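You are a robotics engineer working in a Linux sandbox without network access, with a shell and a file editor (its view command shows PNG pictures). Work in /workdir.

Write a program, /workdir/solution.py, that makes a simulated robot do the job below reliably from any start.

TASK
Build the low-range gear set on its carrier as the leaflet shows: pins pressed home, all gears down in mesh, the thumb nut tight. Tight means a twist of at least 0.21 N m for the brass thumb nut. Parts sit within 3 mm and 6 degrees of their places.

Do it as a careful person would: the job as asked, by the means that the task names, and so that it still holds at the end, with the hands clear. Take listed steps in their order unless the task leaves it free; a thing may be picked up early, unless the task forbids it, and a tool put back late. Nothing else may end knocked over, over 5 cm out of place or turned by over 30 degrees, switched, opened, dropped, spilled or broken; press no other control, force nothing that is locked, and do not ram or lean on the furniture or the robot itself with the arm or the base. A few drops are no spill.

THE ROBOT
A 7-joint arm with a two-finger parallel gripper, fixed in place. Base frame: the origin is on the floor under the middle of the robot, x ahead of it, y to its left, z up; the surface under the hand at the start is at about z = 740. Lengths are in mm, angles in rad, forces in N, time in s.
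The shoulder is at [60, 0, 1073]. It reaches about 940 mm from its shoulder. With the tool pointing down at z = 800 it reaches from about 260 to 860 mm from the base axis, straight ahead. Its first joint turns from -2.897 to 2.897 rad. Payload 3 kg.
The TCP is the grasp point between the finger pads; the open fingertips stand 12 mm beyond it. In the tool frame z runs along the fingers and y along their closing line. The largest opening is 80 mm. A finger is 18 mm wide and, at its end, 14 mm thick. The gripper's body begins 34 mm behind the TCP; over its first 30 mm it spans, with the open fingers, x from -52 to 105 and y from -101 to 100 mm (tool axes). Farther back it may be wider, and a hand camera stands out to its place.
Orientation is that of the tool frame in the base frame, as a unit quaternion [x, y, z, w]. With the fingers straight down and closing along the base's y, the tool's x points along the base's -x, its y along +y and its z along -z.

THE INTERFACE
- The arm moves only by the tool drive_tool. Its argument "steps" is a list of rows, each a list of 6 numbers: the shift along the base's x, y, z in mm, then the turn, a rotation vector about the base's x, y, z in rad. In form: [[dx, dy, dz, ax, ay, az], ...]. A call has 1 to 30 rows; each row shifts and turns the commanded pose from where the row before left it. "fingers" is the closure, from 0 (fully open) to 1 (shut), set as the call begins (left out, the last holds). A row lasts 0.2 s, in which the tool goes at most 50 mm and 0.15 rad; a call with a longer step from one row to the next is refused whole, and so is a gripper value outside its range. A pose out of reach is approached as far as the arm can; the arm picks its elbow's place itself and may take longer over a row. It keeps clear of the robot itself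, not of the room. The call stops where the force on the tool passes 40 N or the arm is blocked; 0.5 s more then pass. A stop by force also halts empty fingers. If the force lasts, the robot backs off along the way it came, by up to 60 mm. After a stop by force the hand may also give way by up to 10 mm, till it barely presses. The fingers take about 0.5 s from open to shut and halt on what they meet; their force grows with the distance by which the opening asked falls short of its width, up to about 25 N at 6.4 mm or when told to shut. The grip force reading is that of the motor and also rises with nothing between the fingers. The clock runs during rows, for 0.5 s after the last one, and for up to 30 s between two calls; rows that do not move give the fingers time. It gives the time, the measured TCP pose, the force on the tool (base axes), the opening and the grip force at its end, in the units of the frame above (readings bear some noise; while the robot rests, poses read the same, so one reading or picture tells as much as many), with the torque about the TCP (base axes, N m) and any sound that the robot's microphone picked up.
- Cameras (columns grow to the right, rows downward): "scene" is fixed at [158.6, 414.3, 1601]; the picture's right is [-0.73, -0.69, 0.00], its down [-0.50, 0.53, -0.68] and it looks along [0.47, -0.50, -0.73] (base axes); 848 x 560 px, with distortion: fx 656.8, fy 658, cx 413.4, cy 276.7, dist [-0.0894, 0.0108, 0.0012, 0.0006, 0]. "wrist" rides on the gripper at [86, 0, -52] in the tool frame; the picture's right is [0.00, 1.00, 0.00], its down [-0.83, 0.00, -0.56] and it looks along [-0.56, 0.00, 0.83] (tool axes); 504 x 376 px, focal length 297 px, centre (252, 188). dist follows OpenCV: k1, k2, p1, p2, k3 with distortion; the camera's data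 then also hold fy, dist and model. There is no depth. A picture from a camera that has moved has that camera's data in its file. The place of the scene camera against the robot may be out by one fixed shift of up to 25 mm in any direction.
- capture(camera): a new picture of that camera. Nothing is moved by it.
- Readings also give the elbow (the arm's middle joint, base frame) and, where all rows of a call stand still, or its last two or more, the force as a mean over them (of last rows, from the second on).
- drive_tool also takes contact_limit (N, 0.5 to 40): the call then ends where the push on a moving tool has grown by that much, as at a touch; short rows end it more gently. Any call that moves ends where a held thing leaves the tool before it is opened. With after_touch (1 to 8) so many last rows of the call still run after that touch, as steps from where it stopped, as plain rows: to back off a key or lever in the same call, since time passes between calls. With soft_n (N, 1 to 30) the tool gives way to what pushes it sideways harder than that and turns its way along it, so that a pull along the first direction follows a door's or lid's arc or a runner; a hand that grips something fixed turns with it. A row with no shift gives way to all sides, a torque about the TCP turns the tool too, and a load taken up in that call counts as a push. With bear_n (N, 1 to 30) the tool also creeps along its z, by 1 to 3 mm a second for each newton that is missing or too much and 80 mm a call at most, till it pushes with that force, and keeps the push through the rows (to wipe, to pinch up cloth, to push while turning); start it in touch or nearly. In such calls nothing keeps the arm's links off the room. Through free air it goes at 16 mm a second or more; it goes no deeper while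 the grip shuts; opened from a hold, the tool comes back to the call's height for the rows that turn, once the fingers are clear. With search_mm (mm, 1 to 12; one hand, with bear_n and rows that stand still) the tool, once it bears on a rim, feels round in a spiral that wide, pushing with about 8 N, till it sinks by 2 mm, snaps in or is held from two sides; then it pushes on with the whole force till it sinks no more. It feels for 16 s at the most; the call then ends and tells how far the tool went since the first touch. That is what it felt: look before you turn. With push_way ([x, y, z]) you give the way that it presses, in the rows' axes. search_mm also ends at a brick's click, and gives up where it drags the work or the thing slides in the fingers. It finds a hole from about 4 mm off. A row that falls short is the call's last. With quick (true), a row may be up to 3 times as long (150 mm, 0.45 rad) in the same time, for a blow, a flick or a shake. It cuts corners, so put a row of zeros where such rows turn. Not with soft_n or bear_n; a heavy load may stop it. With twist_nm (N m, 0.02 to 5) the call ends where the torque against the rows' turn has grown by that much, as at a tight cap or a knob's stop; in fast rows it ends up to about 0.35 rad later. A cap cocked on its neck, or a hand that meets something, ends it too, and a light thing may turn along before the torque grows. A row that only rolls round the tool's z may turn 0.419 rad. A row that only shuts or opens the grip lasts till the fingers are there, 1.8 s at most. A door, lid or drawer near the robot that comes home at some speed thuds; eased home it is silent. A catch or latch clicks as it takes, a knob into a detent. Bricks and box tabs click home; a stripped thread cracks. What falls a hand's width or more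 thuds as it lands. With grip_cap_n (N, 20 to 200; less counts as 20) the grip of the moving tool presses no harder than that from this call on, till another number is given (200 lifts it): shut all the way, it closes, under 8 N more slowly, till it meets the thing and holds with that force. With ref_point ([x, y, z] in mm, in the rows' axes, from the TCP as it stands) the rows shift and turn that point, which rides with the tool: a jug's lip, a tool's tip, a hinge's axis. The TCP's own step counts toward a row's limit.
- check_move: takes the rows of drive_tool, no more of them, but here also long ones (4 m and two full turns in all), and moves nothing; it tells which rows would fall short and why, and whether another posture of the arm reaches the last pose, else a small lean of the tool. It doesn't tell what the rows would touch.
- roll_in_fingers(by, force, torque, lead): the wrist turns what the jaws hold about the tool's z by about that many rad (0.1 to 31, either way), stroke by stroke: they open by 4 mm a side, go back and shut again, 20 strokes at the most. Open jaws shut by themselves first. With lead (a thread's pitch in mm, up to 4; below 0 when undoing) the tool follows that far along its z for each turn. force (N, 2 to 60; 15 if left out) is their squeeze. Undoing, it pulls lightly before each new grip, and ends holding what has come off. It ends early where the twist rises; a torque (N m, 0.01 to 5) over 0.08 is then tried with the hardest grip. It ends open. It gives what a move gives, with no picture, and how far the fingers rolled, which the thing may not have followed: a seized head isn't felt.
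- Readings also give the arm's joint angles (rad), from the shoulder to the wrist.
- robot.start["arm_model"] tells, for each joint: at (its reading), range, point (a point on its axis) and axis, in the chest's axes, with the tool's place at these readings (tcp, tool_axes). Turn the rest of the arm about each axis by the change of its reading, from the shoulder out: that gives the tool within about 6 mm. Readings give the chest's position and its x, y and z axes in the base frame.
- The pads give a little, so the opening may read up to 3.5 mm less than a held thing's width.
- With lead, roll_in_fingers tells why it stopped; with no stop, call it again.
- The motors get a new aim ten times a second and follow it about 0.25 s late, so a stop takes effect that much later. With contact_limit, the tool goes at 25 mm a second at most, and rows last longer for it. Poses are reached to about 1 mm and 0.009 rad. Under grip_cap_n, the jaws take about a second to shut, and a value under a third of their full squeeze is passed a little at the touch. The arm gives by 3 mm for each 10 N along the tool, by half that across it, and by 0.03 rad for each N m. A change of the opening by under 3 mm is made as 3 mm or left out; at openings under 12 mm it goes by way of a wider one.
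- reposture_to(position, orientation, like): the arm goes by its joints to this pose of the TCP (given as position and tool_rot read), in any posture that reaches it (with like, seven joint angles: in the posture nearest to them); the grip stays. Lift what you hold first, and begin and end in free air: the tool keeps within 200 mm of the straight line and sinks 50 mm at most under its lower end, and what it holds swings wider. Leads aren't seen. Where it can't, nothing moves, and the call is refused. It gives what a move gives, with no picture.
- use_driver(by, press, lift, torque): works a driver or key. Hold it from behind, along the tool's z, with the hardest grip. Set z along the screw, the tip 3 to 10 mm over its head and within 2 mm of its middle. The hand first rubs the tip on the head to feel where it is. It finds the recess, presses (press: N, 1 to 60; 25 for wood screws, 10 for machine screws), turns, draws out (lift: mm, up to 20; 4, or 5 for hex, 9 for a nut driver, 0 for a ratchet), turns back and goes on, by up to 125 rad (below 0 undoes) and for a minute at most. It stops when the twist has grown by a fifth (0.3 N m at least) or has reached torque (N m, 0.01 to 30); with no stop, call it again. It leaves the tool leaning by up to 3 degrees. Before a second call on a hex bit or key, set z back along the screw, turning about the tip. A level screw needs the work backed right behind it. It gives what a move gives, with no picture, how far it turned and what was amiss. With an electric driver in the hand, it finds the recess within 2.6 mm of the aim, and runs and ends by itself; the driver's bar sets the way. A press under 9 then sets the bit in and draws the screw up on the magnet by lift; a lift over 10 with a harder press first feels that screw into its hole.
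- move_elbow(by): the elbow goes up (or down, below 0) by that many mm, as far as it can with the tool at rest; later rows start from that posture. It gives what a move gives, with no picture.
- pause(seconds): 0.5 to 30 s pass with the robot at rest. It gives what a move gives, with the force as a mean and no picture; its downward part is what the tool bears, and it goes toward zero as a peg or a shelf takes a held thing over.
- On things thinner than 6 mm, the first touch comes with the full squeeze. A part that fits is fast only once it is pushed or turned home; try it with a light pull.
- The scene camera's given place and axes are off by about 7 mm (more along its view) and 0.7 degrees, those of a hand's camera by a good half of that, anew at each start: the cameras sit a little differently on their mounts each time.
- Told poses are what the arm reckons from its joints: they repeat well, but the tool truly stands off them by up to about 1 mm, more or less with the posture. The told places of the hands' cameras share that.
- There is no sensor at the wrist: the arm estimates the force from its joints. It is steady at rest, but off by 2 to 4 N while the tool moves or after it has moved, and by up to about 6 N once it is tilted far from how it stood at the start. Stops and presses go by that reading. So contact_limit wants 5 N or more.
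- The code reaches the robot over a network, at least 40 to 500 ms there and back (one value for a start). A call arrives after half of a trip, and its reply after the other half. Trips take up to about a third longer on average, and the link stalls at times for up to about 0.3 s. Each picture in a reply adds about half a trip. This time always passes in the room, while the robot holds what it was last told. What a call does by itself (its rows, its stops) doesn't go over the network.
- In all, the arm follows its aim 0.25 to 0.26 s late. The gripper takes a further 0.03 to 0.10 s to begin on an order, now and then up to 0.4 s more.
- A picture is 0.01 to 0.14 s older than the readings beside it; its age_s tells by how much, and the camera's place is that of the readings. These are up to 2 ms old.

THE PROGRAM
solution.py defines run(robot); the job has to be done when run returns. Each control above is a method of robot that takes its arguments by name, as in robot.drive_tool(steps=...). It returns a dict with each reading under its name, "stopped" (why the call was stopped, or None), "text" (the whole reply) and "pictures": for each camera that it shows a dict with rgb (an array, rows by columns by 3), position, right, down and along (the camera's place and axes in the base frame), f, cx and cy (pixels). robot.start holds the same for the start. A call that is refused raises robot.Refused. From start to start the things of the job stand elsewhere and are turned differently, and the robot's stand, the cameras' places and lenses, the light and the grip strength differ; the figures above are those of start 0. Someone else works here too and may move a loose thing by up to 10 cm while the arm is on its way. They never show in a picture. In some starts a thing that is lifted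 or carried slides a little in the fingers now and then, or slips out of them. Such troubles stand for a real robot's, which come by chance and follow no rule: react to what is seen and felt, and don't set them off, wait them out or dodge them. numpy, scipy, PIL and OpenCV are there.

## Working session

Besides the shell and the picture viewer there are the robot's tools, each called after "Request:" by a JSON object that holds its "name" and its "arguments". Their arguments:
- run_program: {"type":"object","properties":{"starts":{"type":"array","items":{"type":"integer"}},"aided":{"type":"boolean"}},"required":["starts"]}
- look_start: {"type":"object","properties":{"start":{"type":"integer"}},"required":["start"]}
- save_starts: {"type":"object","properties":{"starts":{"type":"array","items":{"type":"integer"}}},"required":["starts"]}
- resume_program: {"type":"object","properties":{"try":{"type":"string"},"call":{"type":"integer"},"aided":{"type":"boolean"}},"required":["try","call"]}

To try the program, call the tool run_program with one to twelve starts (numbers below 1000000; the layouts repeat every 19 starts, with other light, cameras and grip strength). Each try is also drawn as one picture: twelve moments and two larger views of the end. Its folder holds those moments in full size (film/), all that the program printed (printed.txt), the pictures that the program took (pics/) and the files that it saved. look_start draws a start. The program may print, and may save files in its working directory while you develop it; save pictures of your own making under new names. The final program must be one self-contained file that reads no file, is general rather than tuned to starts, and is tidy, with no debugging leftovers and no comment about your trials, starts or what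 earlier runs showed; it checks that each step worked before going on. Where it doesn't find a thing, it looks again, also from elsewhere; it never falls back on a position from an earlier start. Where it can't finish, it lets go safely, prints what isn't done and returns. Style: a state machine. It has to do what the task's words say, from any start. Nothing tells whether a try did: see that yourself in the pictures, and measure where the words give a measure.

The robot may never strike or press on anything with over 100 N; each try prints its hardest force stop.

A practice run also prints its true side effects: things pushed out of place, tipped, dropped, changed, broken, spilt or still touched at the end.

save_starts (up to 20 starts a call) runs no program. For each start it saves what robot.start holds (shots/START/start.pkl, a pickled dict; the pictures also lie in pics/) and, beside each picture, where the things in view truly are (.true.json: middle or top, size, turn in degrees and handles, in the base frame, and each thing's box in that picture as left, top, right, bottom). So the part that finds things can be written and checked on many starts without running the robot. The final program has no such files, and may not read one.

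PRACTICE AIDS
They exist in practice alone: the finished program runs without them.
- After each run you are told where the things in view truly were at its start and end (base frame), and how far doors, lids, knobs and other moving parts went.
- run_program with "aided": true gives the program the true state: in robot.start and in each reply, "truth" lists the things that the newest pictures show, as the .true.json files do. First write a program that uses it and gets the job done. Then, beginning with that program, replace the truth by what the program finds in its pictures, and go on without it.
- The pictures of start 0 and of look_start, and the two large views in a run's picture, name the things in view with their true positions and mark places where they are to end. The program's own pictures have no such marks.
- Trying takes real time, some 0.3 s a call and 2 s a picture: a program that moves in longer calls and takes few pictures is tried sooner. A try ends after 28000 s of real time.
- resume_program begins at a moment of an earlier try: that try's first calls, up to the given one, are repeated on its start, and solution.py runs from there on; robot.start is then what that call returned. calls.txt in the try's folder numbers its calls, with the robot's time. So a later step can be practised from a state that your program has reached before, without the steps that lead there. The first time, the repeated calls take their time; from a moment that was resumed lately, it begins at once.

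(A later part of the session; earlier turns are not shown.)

View /workdir/v/sc2.png

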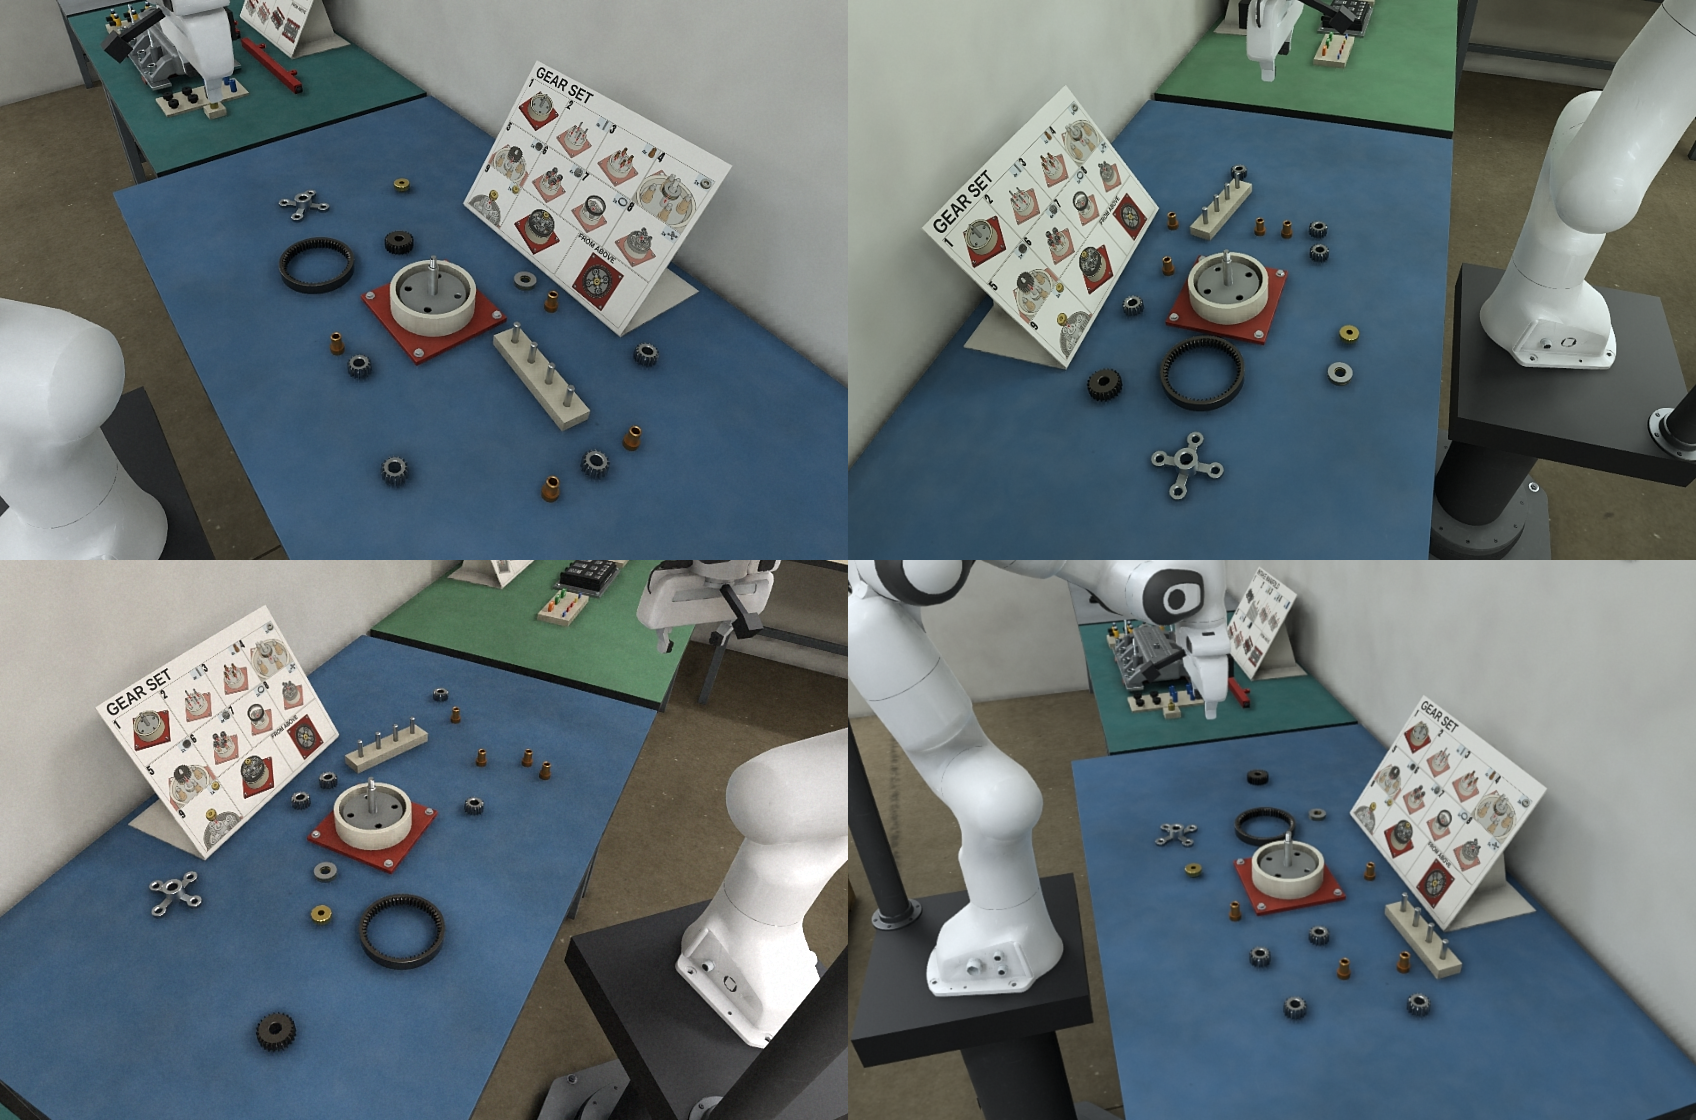

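View /workdir/v/sc3.png

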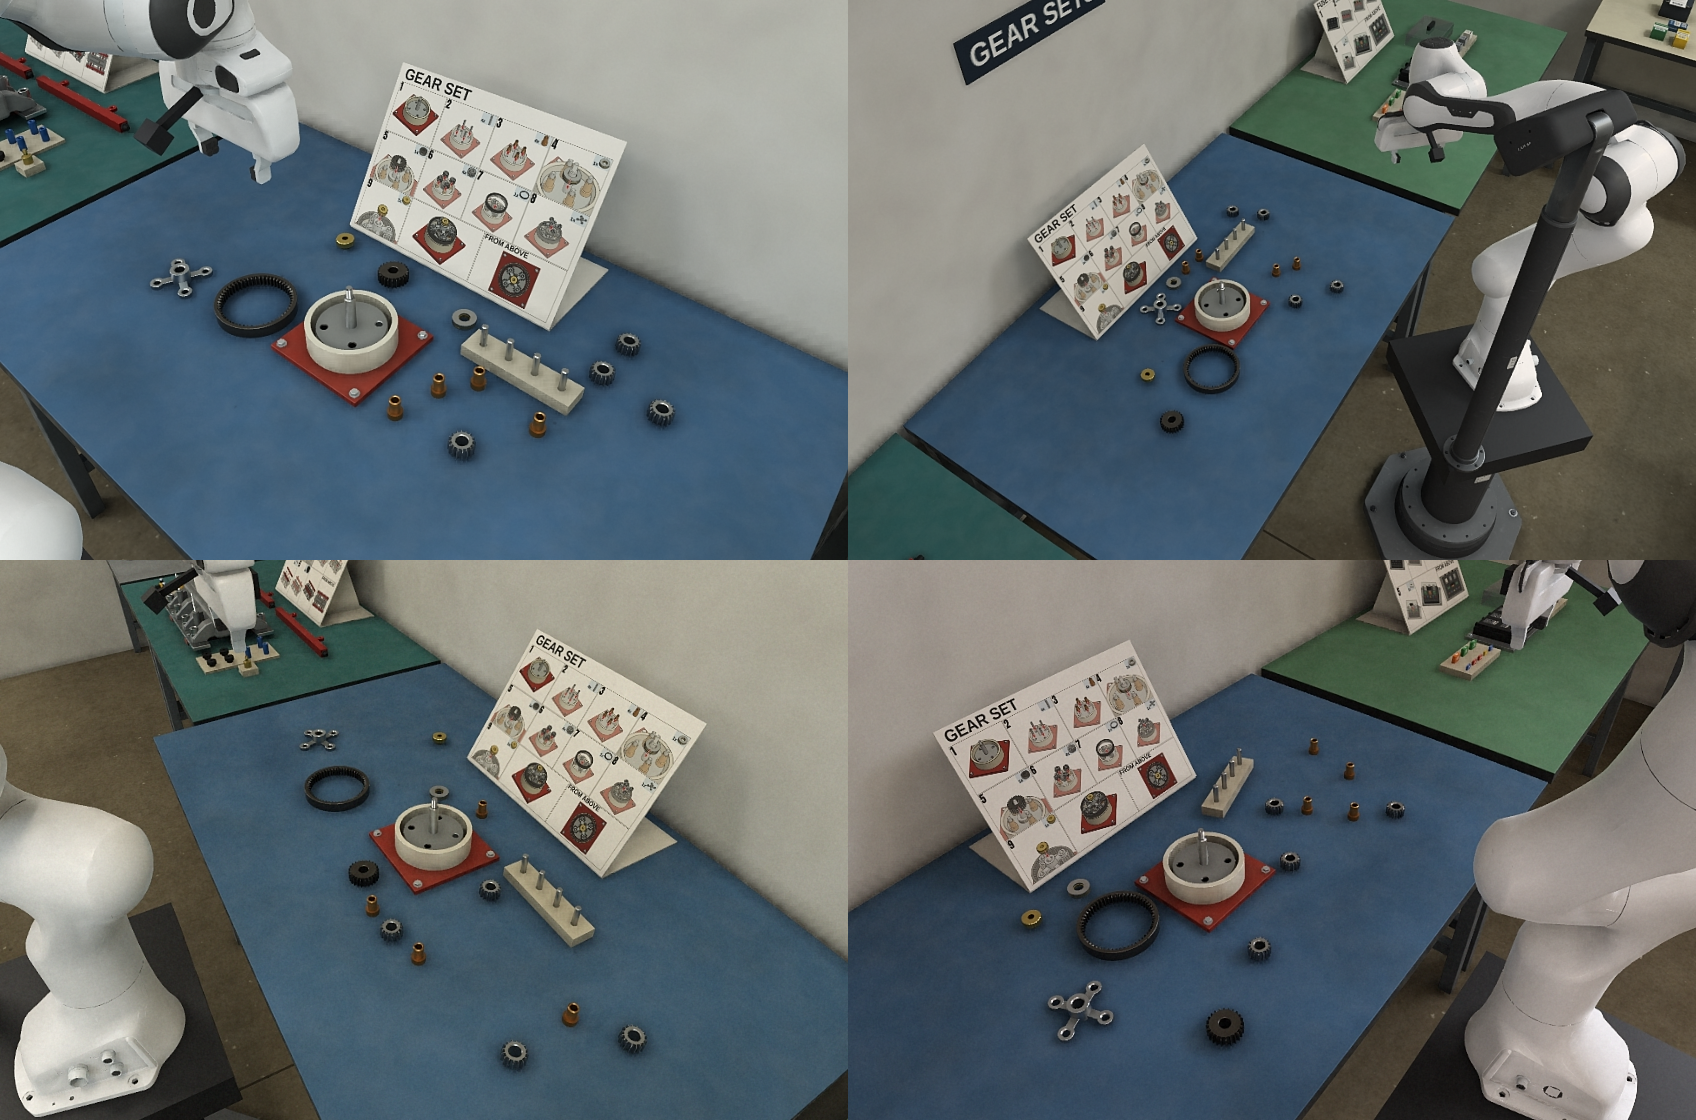

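```bash
cd /workdir; cat > geo.py <<'E'
import numpy as np, cv2, json, pickle
def ray(c,uv):
    uv=np.atleast_2d(np.array(uv,float))
    K=np.array([[c['f'],0,c['cx']],[0,c.get('fy',c['f']),c['cy']],[0,0,1]])
    n=cv2.undistortPoints(uv[:,None],K,np.array(c.get('dist',[0]*5),float))[:,0]
    return n[:,:1]*np.array(c['right'])+n[:,1:]*np.array(c['down'])+np.array(c['along'])
def onz(c,uv,z):
    d=ray(c,uv);p=np.array(c['position']);return p+d*((z-p[2])/d[:,2:])
E
python3 -c "
from geo import *
c=json.load(open('shots/0/pics/000_scene.json'))
print(onz(c,[(391,337),(472,396),(538,332)],748));print(onz(c,[(336,410)],752),onz(c,[(287,347),(450,216),(216,291)],740),onz(c,[(382,304)],745))
"
cat > base.py <<'E'
import numpy as np, cv2, pickle, time
from scipy.spatial.transform import Rotation as Rot
DOWN=np.diag([-1.,1,-1])
def tool(yaw=0,pitch=0):
    return Rot.from_euler('z',yaw).as_matrix()@Rot.from_euler('y',-pitch).as_matrix()@DOWN
class A:
    def __init__(s,robot):
        s.r=robot; s.st=robot.start; s.log=[]
    @property
    def p(s): return np.array(s.st['position'])
    @property
    def R(s): return Rot.from_quat(s.st['tool_rot']).as_matrix()
    def go(s,p,R=None,v=45,**k):
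        R=s.R if R is None else R
        d=np.array(p)-s.p; w=Rot.from_matrix(R@s.R.T).as_rotvec()
        n=int(max(1,np.ceil(np.linalg.norm(d)/v),np.ceil(np.linalg.norm(w)/.14)))
        rows=[list(np.r_[d,w]/n)]*n
        for i in range(0,n,30): s.st=s.r.drive_tool(steps=rows[i:i+30],**k)
        s.show('go',p)
    def show(s,*a):
        t=s.st; print(*a,'->',t['time_s'],t['position'],t['tool_rot'],t['contact_force'],t['ft_torque'],t['grip_width'],t['grasp_force'],t['stopped'],list(t.get('pictures',{})))
    def cap(s,name,cam='wrist'):
        t=s.r.capture(camera=cam); s.log.append((name,t)); return t
    def look(s,tgt,dist,yaw=0,pitch=0):
        R=tool(yaw,pitch); al=R@np.array([-.562,0,.827])
        s.go(np.array(tgt)-dist*al-R@np.array([86,0,-52.]),R)
E
cat base.py > solution.py; cat >> solution.py <<'E'
def run(robot):
    a=A(robot)
    print(robot.start.keys()); print(robot.start.get('truth'))
    C=np.array([560,-125,785.])
    a.look(C,300); print(a.st['text']); print(a.st.keys()); t=a.cap('c300'); print(t['text'],t.keys())
    a.look(C,170); a.cap('c170')
    a.look(C,190,0,-.55); a.cap('ctop')
    a.look(C,170,1.2); a.cap('c170l')
    a.look(C,170,-1.2); a.cap('c170r')
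    a.look(C+[0,0,25],150,0,.5); a.cap('cside')
    a.look(C,300)
    for y in (-40,-140,-240):
        for (x,z) in ((850,880),(800,790)):
            a.look([x,y,z],200,0,.35); a.cap('leaf')
    a.look(C,300)
    for n,p in (('pin',[653,-395,780]),('planet',[517,-435,750]),('bush',[381,-489,756]),('ring',[398,2,750]),('cross',[599,235,752]),('nut',[603,108,748]),('sun',[836,193,750]),('bear',[709,-84,745])):
        a.look(p,300); a.look(p,140); a.cap(n); a.look(p,190,0,-.5); a.cap(n+'top'); a.look(p,300)
    pickle.dump(a.log,open('log.pkl','wb'))
E
```

```text
[[ 638.64952818  -42.57827886  748.        ]
 [ 469.26202248  -46.31917788  748.        ]
 [ 468.85160169 -216.15829103  748.        ]]
[[599.80523084 113.88784727 752.        ]] [[ 752.56937779   84.86080211  740.        ]
 [ 768.67366489 -339.36424846  740.        ]
 [ 940.78349468   93.48349351  740.        ]] [[701.6547039  -84.42686034 745.        ]]
```

Request:
{"name": "run_program", "arguments": {"starts": [0], "aided": true}}

```text
start 0: the program ran to its end; ended at 84 s after 74 calls; force stops 0; side effects: none; picture: runs/002_start0/film.png
truly, at the start (base frame, mm): bronze bush middle [613.0, -1.0, 756.0], turned -48.0 degrees; planet gear middle [551.0, -362.0, 750.0], turned -82.0 degrees; bronze bush middle [381.0, -489.0, 756.0], turned -157.0 degrees; planet gear middle [758.0, -387.0, 750.0], turned 75.0 degrees; bronze bush middle [700.0, -235.0, 756.0], turned -68.0 degrees; planet gear middle [517.0, -435.0, 750.0], turned -171.0 degrees; bronze bush middle [485.0, -271.0, 756.0], turned -154.0 degrees; planet gear middle [590.0, -524.0, 750.0], turned -164.0 degrees; thrust bearing middle [709.0, -84.0, 745.0], turned 118.0 degrees; sun gear middle [836.0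, 193.0, 750.0], turned -79.0 degrees; ring gear middle [398.0, 2.0, 750.0], turned 122.0 degrees; carrier cross middle [599.0, 235.0, 752.0], turned 126.0 degrees; planet pin middle [654.0, -329.0, 770.0], turned -91.0 degrees; planet pin middle [653.0, -373.0, 770.0], turned -91.0 degrees; planet pin middle [652.0, -417.0, 770.0], turned -91.0 degrees; planet pin middle [652.0, -461.0, 770.0], turned -91.0 degrees
truly, at the end (base frame, mm): bronze bush middle [613.0, -1.0, 756.0], turned -48.0 degrees; planet gear middle [551.0, -362.0, 750.0], turned -82.0 degrees; bronze bush middle [381.0, -489.0, 756.0], turned -157.0 degrees; planet gear middle [758.0, -387.0, 750.0], turned 75.0 degrees; bronze bush middle [700.0, -235.0, 756.0], turned -68.0 degrees; planet gear middle [517.0, -435.0, 750.0], turned -171.0 degrees; bronze bush middle [485.0, -271.0, 756.0], turned -154.0 degrees; planet gear middle [590.0, -524.0, 750.0], turned -164.0 degrees; thrust bearing middle [709.0, -84.0, 745.0], turned 118.0 degrees; sun gear middle [836.0, 193.0, 750.0], turned -79.0 degrees; carrier cross middle [599.0, 235.0, 752.0], turned 126.0 degrees; planet pin middle [654.0, -329.0, 770.0], turned -91.0 degrees; planet pin middle [653.0, -373.0, 770.0], turned -91.0 degrees; planet pin middle [652.0, -417.0, 770.0], turned -91.0 degrees; planet pin middle [652.0, -461.0, 770.0], turned -91.0 degrees; brass thumb nut middle [601.0, 117.0, 748.0], turned -175.0 degrees
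3, 2.1, 852.5] [0.002, 0.969, 0.002, -0.245] [0.0, 1.0, -1.1] [0.09, 0.09, -0.02] 80.0 0.1 None []
go [315.4   2.  946.1] -> 58.4 [314.4, 2.0, 944.9] [-0.003, 1.0, 0.001, 0.003] [0.3, 1.0, -0.2] [0.12, -0.05, 0.04] 80.0 0.1 None []
go [516.4 235.  948.1] -> 60.5 [517.0, 235.3, 949.3] [0.004, 1.0, -0.004, -0.004] [-1.1, 0.1, -0.3] [0.03, -0.25, 0.14] 80.0 0.0 None []
go [606.32 235.   815.78] -> 61.8 [606.3, 235.4, 815.7] [0.0, 1.0, -0.001, -0.003] [-0.4, 0.6, 1.0] [-0.05, 0.03, -0.05] 80.0 0.0 None []
go [631.16584124 235.         854.22271742] -> 63.4 [630.3, 234.4, 854.1] [0.001, 0.97, 0.003, -0.244] [0.9, 0.7, -0.3] [-0.03, 0.02, 0.1] 80.0 0.1 None []
go [516.4 235.  948.1] -> 64.9 [516.5, 234.4, 948.3] [-0.001, 1.0, 0.001, 0.003] [0.1, 0.4, 0.2] [0.12, 0.06, -0.09] 80.0 0.1 None []
go [520.4 108.  944.1] -> 66.0 [520.6, 108.0, 944.0] [0.001, 1.0, -0.001, -0.003] [-0.3, -0.7, -0.2] [0.16, 0.04, 0.09] 80.0 0.0 None []
go [610.32 108.   811.78] -> 67.4 [609.8, 108.5, 810.9] [-0.003, 1.0, -0.002, 0.0] [-1.3, 0.0, 0.3] [0.17, -0.13, -0.03] 80.0 0.0 None []
go [635.16584124 108.         850.22271742] -> 68.8 [636.0, 108.2, 850.7] [0.004, 0.969, -0.001, -0.247] [0.4, 0.5, 0.0] [0.17, 0.12, -0.11] 80.0 0.1 None []
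go [520.4 108.  944.1] -> 70.3 [520.0, 106.7, 943.8] [-0.001, 1.0, 0.002, 0.001] [0.7, -0.7, 0.8] [0.16, -0.03, -0.11] 80.0 0.1 None []
go [753.4 193.  946.1] -> 72.1 [752.9, 194.8, 946.5] [-0.001, 1.0, -0.003, -0.003] [-1.2, 0.2, 0.0] [0.01, -0.06, -0.05] 80.0 0.1 None []
go [843.32 193.   813.78] -> 74.1 [840.6, 192.6, 813.4] [-0.002, 1.0, -0.003, 0.001] [0.3, 3.3, 0.9] [-0.26, 0.0, 0.03] 80.0 0.0 None []
go [868.16584124 193.         852.22271742] -> 75.0 [841.3, 191.5, 813.5] [-0.002, 1.0, 0.0, 0.002] [0.1, 0.2, -1.0] [-0.04, -0.03, 0.02] 80.0 0.1 None []
go [753.4 193.  946.1] -> 76.7 [753.0, 192.5, 945.4] [0.003, 1.0, 0.004, 0.002] [-1.0, -0.1, -1.2] [0.07, -0.11, -0.03] 80.0 0.1 None []
go [626.4 -84.  941.1] -> 79.5 [627.2, -82.7, 942.2] [-0.001, 1.0, -0.003, -0.001] [0.8, 0.9, -0.9] [0.06, 0.07, -0.03] 80.0 0.0 None []
go [716.32 -84.   808.78] -> 81.0 [716.2, -84.2, 807.7] [0.0, 1.0, -0.001, -0.002] [0.8, -0.2, 0.2] [0.05, 0.09, 0.03] 80.0 0.1 None []
go [741.16584124 -84.         847.22271742] -> 82.5 [740.6, -84.2, 847.9] [0.0, 0.969, 0.0, -0.247] [-1.2, 0.8, 0.3] [-0.06, -0.15, -0.02] 80.0 0.1 None []
go [626.4 -84.  941.1] -> 84.2 [626.5, -83.5, 940.9] [-0.001, 1.0, 0.004, 0.004] [-1.0, -0.3, -1.3] [0.17, -0.14, -0.08] 80.0 0.1 None []
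```

```bash
cd /workdir; ls runs/002_start0 runs/002_start0/pics; head -c 9000 runs/002_start0/printed.txt | cut -c1-600; head -5 runs/002_start0/calls.txt | cut -c1-300; cat > mont.py <<'E'
import cv2,numpy as np
def mont(ims,cols,path,s=1.0,labels=None):
    out=[]
    h=max(i.shape[0] for i in ims);w=max(i.shape[1] for i in ims)
    for k,i in enumerate(ims):
        if i.ndim==2: i=cv2.cvtColor(i,cv2.COLOR_GRAY2BGR)
        j=np.zeros((h,w,3),np.uint8); j[:i.shape[0],:i.shape[1]]=i
        j=cv2.resize(j,None,fx=s,fy=s,interpolation=cv2.INTER_CUBIC if s>1 else cv2.INTER_AREA)
        if labels: cv2.putText(j,str(labels[k]),(3,14),0,.45,(0,255,255),1)
        out.append(j)
    while len(out)%cols: out.append(out[0]*0)
    cv2.imwrite(path,np.vstack([np.hstack(out[i:i+cols]) for i in range(0,len(out),cols)]))
E
python3 -c "
from mont import *; import pickle
L=pickle.load(open('runs/002_start0/log.pkl','rb'))
I=[t['pictures']['wrist']['rgb'][...,::-1] for n,t in L]
mont(I[:6],2,'v/a.png',1.6);mont(I[6:12],2,'v/b.png',1.6);mont(I[12:20],2,'v/c.png',1.3);mont(I[20:],2,'v/d.png',1.3)
"
```

```text
runs/002_start0:
calls.txt
film
film.png
log.pkl
pics
printed.txt
solution.py

runs/002_start0/pics:
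000_scene.json
000_scene.png
000_wrist.json
000_wrist.png
002_wrist.json
002_wrist.png
005_wrist.json
005_wrist.png
007_wrist.json
007_wrist.png
009_wrist.json
009_wrist.png
012_wrist.json
012_wrist.png
014_wrist.json
014_wrist.png
018_wrist.json
018_wrist.png
020_wrist.json
020_wrist.png
022_wrist.json
022_wrist.png
024_wrist.json
024_wrist.png
027_wrist.json
027_wrist.png
029_wrist.json
029_wrist.png
034_wrist.json
034_wrist.png
036_wrist.json
036_wrist.png
041_wrist.json
041_wrist.png
043_wrist.json
043_wrist.png
048_wrist.json
048_wrist.png
050_wrist.json
050_wrist.png
055_wrist.json
055_wrist.png
058_wrist.json
058_wrist.png
062_wrist.json
062_wrist.png
065_wrist.json
065_wrist.png
069_wrist.json
069_wrist.png
072_wrist.json
072_wrist.png
077_wrist.json
077_wrist.png
079_wrist.json
079_wrist.png
084_wrist.json
084_wrist.png
086_wrist.json
086_wrist.png
dict_keys(['stopped', 'text', 'time_s', 'position', 'tool_rot', 'contact_force', 'ft_torque', 'grip_width', 'grasp_force', 'joint angles', 'elbow', 'chest position', 'chest axes', 'truth', 'pictures', 'arm_model'])
[{'name': 'bronze bush', 'centre': [613.0, -1.0, 756.0], 'size': [22.0, 22.0, 32.0], 'yaw': -48.0, 'tilt': 0, 'foot_top_z': [740.0, 772.0]}, {'name': 'planet gear', 'centre': [551.0, -362.0, 750.0], 'size': [36.0, 36.0, 20.0], 'yaw': -82.0, 'tilt': 0, 'foot_top_z': [740.0, 760.0]}, {'name': 'bronze bush', 'centre': [381.0, -489.0, 756.0], 'size': [22.0, 22.0, 32.0], 'yaw': -157.0, 'tilt': 0, 'foot_top_z': [740.0, 772.0]}, {'name': 'planet gear', 'centre': [758.0, -387.0, 750.0], 'size': [36.0, 36.0, 20.0], 'yaw': 75.0, 'tilt': 0, 'foot_top_z': [740.0, 760.0]}, {'name': 'bronze bush', 'centre':
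go [ 477.4 -125.   981.1] -> 3.1 [477.6, -125.4, 981.5] [0.0, 1.0, 0.001, -0.001] [0.2, -0.8, 0.6] [0.09, -0.02, -0.02] 80.0 0.1 None []
time_s: 3.1
position: [477.6, -125.4, 981.5]
tool_rot: [0.0, 1.0, 0.001, -0.001]
contact_force: [0.2, -0.8, 0.6]
ft_torque: [0.09, -0.02, -0.02]
grip_width: 80.0
grasp_force: 0.1
joint angles: [-0.815, -0.234, 0.527, 2.55, 0.164, 0.805, -0.415]
elbow: [87.1, 31.1, 1396.9]
joints allow a turn about the tool's z of: [3.142, -3.316]
chest position: [-0.2, 0.0, 1073.0]
chest axes: [[1.0, 0.0, 0.0], [0.0, 1.0, 0.0], [0.0, 0.0, 1.0]]
dict_keys(['stopped', 'text', 'time_s', 'position', 'tool_rot', 'contact_force', 'ft_torque', 'grip_width', 'grasp_force', 'joint angles', 'elbow', "joints allow a turn about the tool's z of", 'chest position', 'chest axes', 'truth', 'pictures'])
taken dict_keys(['stopped', 'text', 'taken', 'truth', 'pictures'])
go [ 550.46 -125.    873.59] -> 5.1 [550.4, -124.7, 873.9] [0.0, 1.0, 0.001, -0.001] [0.7, 0.7, -0.5] [-0.11, -0.12, 0.0] 80.0 0.0 None []
go [ 597.23464881 -125.          885.48734362] -> 6.7 [597.3, -124.5, 885.7] [0.001, 0.962, -0.001, -0.271] [0.4, -0.4, -0.5] [0.09, 0.01, 0.0] 80.0 0.1 None []
go [ 556.54310702 -133.89165288  873.59      ] -> 9.3 [556.3, -133.8, 873.1] [-0.566, 0.824, 0.0, 0.002] [0.4, -0.7, 1.2] [0.12, 0.13, 0.05] 80.0 0.0 None []
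go [ 556.54310702 -116.10834712  873.59      ] -> 13.6 [556.5, -115.5, 873.5] [0.566, 0.825, 0.0, 0.001] [0.3, 0.5, 0.8] [0.14, -0.12, 0.1] 80.0 0.1 None []
go [ 526.9492803 -125.         874.044847 ] -> 16.3 [526.3, -124.8, 875.0] [0.0, 0.969, -0.001, 0.248] [1.1, -1.0, -0.2] [0.22, 0.12, 0.18] 80.0 0.2 None []
go [ 477.4 -125.   981.1] -> 18.4 [477.8, -125.3, 981.1] [-0.001, 1.0, 0.001, -0.002] [-0.4, 0.4, -0.2] [0.1, -0.13, -0.15] 80.0 0.1 None []
go [786.31594902 -40.         977.47236352] -> 21.3 [786.4, -39.7, 976.4] [0.0, 0.985, 0.002, 0.175] [-0.3, -0.9, -0.5] [0.04, 0.0, 0.0] 80.0 0.0 None []
go [736.31594902 -40.         887.47236352] -> 22.6 [736.1, -40.6, 887.5] [0.0, 0.984, 0.001, 0.175] [0.5, 1.0, 0.7] [-0.06, 0.14, 0.07] 80.0 0.1 None []
go [ 786.31594902 -140.          977.47236352] -> 24.0 [785.9, -139.8, 977.2] [-0.001, 0.985, -0.001, 0.171] [1.1, 0.0, -0.4] [0.08, 0.14, 0.01] 80.0 0.0 None []
go [ 736.31594902 -140.          887.47236352] -> 25.3 [736.9, -139.9, 887.6] [0.0, 0.984, -0.003, 0.178] [-1.0, 0.3, 0.0] [0.1, -0.07, 0.05] 80.0 0.0 None []
go [ 786.31594902 -240.          977.47236352] -> 26.7 [786.0, -240.1, 977.2] [0.001, 0.985, 0.001, 0.172] [0.7, 0.7, 0.2] [0.04, 0.08, -0.06] 80.0 0.0 None []
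go [ 736.31594902 -240.          887.47236352] -> 28.1 [736.9, -240.1, 887.8] [0.002, 0.985, 0.0, 0.174] [0.7, 0.2, 1.1] [0.11, 0.1, 0.14] 80.0 0.1 None []
go [ 477.4 -125.   981.1] -> 30.2 [476.2, -125.1, 980.9] [0.0, 1.0, -0.002, 0.005] [-1.0, -0.1, 0.0] [0.27, -0.07, -0.02] 80.0 0.1 None []
go [ 570.4 -395.   976.1] -> 32.1 [571.7, -395.7, 976.2] [-0.003, 1.0, 0.004, -0.003] [0.9, 1.0, -0.5] [-0.16, 0.06, -0.07] 80.0 0.0 None []
go [ 660.32 -395.    843.78] -> 33.5 [660.3, -395.1, 844.5] [0.003, 1.0, 0.0, 0.0] [1.7, -0.7, 0.5] [0.06, 0.18, -0.03] 80.0 0.1 None []
go [ 685.16584124 -395.          882.22271742] -> 35.1 [679.8, -394.1, 873.5] [-0.001, 0.981, -0.003, -0.192] [0.4, -0.4, 0.3] [0.11, 0.02, 0.01] 80.0 0.1 None []
go [ 570.4 -395.   976.1] -> 37.1 [569.7, -394.3, 975.0] [-0.002, 1.0, 0.0, -0.004] [-0.3, -0.2, 1.3] [0.21, 0.01, -0.05] 80.0 0.1 None []
go [ 434.4 -435.   946.1] -> 39.2 [435.9, -434.4, 947.7] [0.003, 1.0, 0.001, 0.002] [-0.5, -0.4, -0.2] [0.09, -0.2, -0.07] 80.0 0.0 None []
go [ 524.32 -435.    813.78] -> 40.6 [523.9, -436.2, 813.8] [-0.001, 1.0, 0.002, 0.001] [0.4, -0.1, 0.5] [0.05, -0.04, -0.03] 80.0 0.1 None []
go [ 549.16584124 -435.          852.22271742] -> 42.8 [548.4, -435.7, 851.5] [-0.001, 0.969, -0.002, -0.248] [-0.1, 0.7, -0.4] [0.06, 0.02, -0.02] 80.0 0.0 None []
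go [ 434.4 -435.   946.1] -> 44.2 [434.2, -434.0, 946.4] [-0.003, 1.0, -0.002, -0.002] [-0.4, 0.0, -0.1] [0.23, -0.09, 0.09] 80.0 0.0 None []
go [ 298.4 -489.   952.1] -> 46.3 [299.6, -488.3, 951.9] [0.002, 1.0, 0.003, 0.0] [-1.1, -0.1, -0.7] [0.05, -0.2, -0.07] 80.0 0.0 None []
go [ 388.32 -489.    819.78] -> 47.7 [388.2, -489.8, 820.5] [0.004, 1.0, 0.002, 0.002] [0.4, 0.3, -0.1] [0.05, -0.04, -0.02] 80.0 0.1 None []
go [ 413.16584124 -489.          858.22271742] -> 49.1 [411.6, -489.6, 858.1] [-0.001, 0.969, -0.003, -0.245] [-0.7, 1.2, 0.2] [-0.01, -0.25, -0.12] 80.0 0.1 None []
go [ 298.4 -489.   952.1] -> 50.6 [298.8, -487.9, 951.2] [-0.002, 1.0, 0.0, -0.001] [-0.7, 1.2, 0.7] [0.08, -0.16, -0.13] 80.0 0.1 None []
go [315.4   2.  946.1] -> 53.4 [315.2, 1.1, 946.3] [0.0, 1.0, -0.002, -0.001] [-0.6, -0.5, -0.2] [0.03, -0.19, -0.03] 80.0 0.1 None []
go [405.32   2.   813.78] -> 54.7 [406.2, 2.1, 813.7] [-0.002, 1.0, 0.001, -0.003] [0.0, -0.3, 0.8] [0.1, -0.01, 0.08] 80.0 0.0 None []
go [430.16584124   2.         852.22271742] -> 56.9 [430.3, 2.1, 852.5] [0.002, 0.969, 0.002, -0.245] [0.0, 1.0, -1.1] [0.09, 0.09, -0.02] 80.0 0.1 None []
go [315.4   2.  946.1] -> 58.4 [314.4, 2.0, 944.9] [-0.003, 1.0, 0.001, 0.003] [0.3, 1.0, -0.2] [0.12, -0.05, 0.04] 80.0 0.1 None []
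go [516.4 235.  948.1] -> 60.5 [517.0, 235.3, 949.3] [0.004, 1.0, -0.004, -0.004] [-1.1, 0.1, -0.3] [0.03, -0.25, 0.14] 80.0 0.0 None []
go [606.32 235.   815.78] -> 61.8 [606.3, 235.4, 815.7] [0.0, 1.0, -0.001, -0.003] [-0.4, 0.6, 1.0] [-0.05, 0.03, -0.05] 80.0 0.0 None []
go [631.16584124 235.         854.22271742] -> 63.4 [630.3, 234.4, 854.1] [0.001, 0.97, 0.003, -0.244] [0.9, 0.7, -0.3] [-0.03, 0.02, 0.1] 80.0 0.1 None []
go [516.4 235.  948.1] -> 64.9 [516.5, 234.4, 948.3] [-0.001, 1.0, 0.001, 0.003] [0.1, 0.4, 0.2] [0.12, 0.06, -0.09] 80.0 0.1 None []
go [520.4 108.  944.1] -> 66.0 [520.6, 108.0, 944.0] [0.001, 1.0, -0.001, -0.003] [-0.3, -0.7, -0.2] [0.16, 0.04, 0.09] 80.0 0.0 None []
go [610.32 108.   811.78] -> 67.4 [609.8, 108.5, 810.9] [-0.003, 1.0, -0.002, 0.0] [-1.3, 0.0, 0.3] [0.17, -0.13, -0.03] 80.0 0.0 None []
go [635.16584124 108.         850.22271742] -> 68.8 [636.0, 108.2, 850.7] [0.004, 0.969, -0.001, -0.247] [0.4, 0.5, 0.0] [0.17, 0.12, -0.11] 80.0 0.1 None []
go [520.4 108.  944.1] -> 70.3 [520.0, 106.7, 943.8] [-0.001, 1.0, 0.002, 0.001] [0.7, -0.7, 0.8] [0.16, -0.03, -0.11] 80.0 0.1 None []
go [753.4 193.  946.1] -> 72.1 [752.9, 194.8, 946.5] [-0.001, 1.0, -0.003, -0.003] [-1.2, 0.2, 0.0] [0.01, -0.06, -0.05] 80.0 0.1 None []
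go [843.32 193.   813.78] -> 74.1 [840.6, 192.6, 813
1 3.1 s drive_tool
2 3.2 s capture
3 5.1 s drive_tool
4 5.2 s capture
5 6.7 s drive_tool
```

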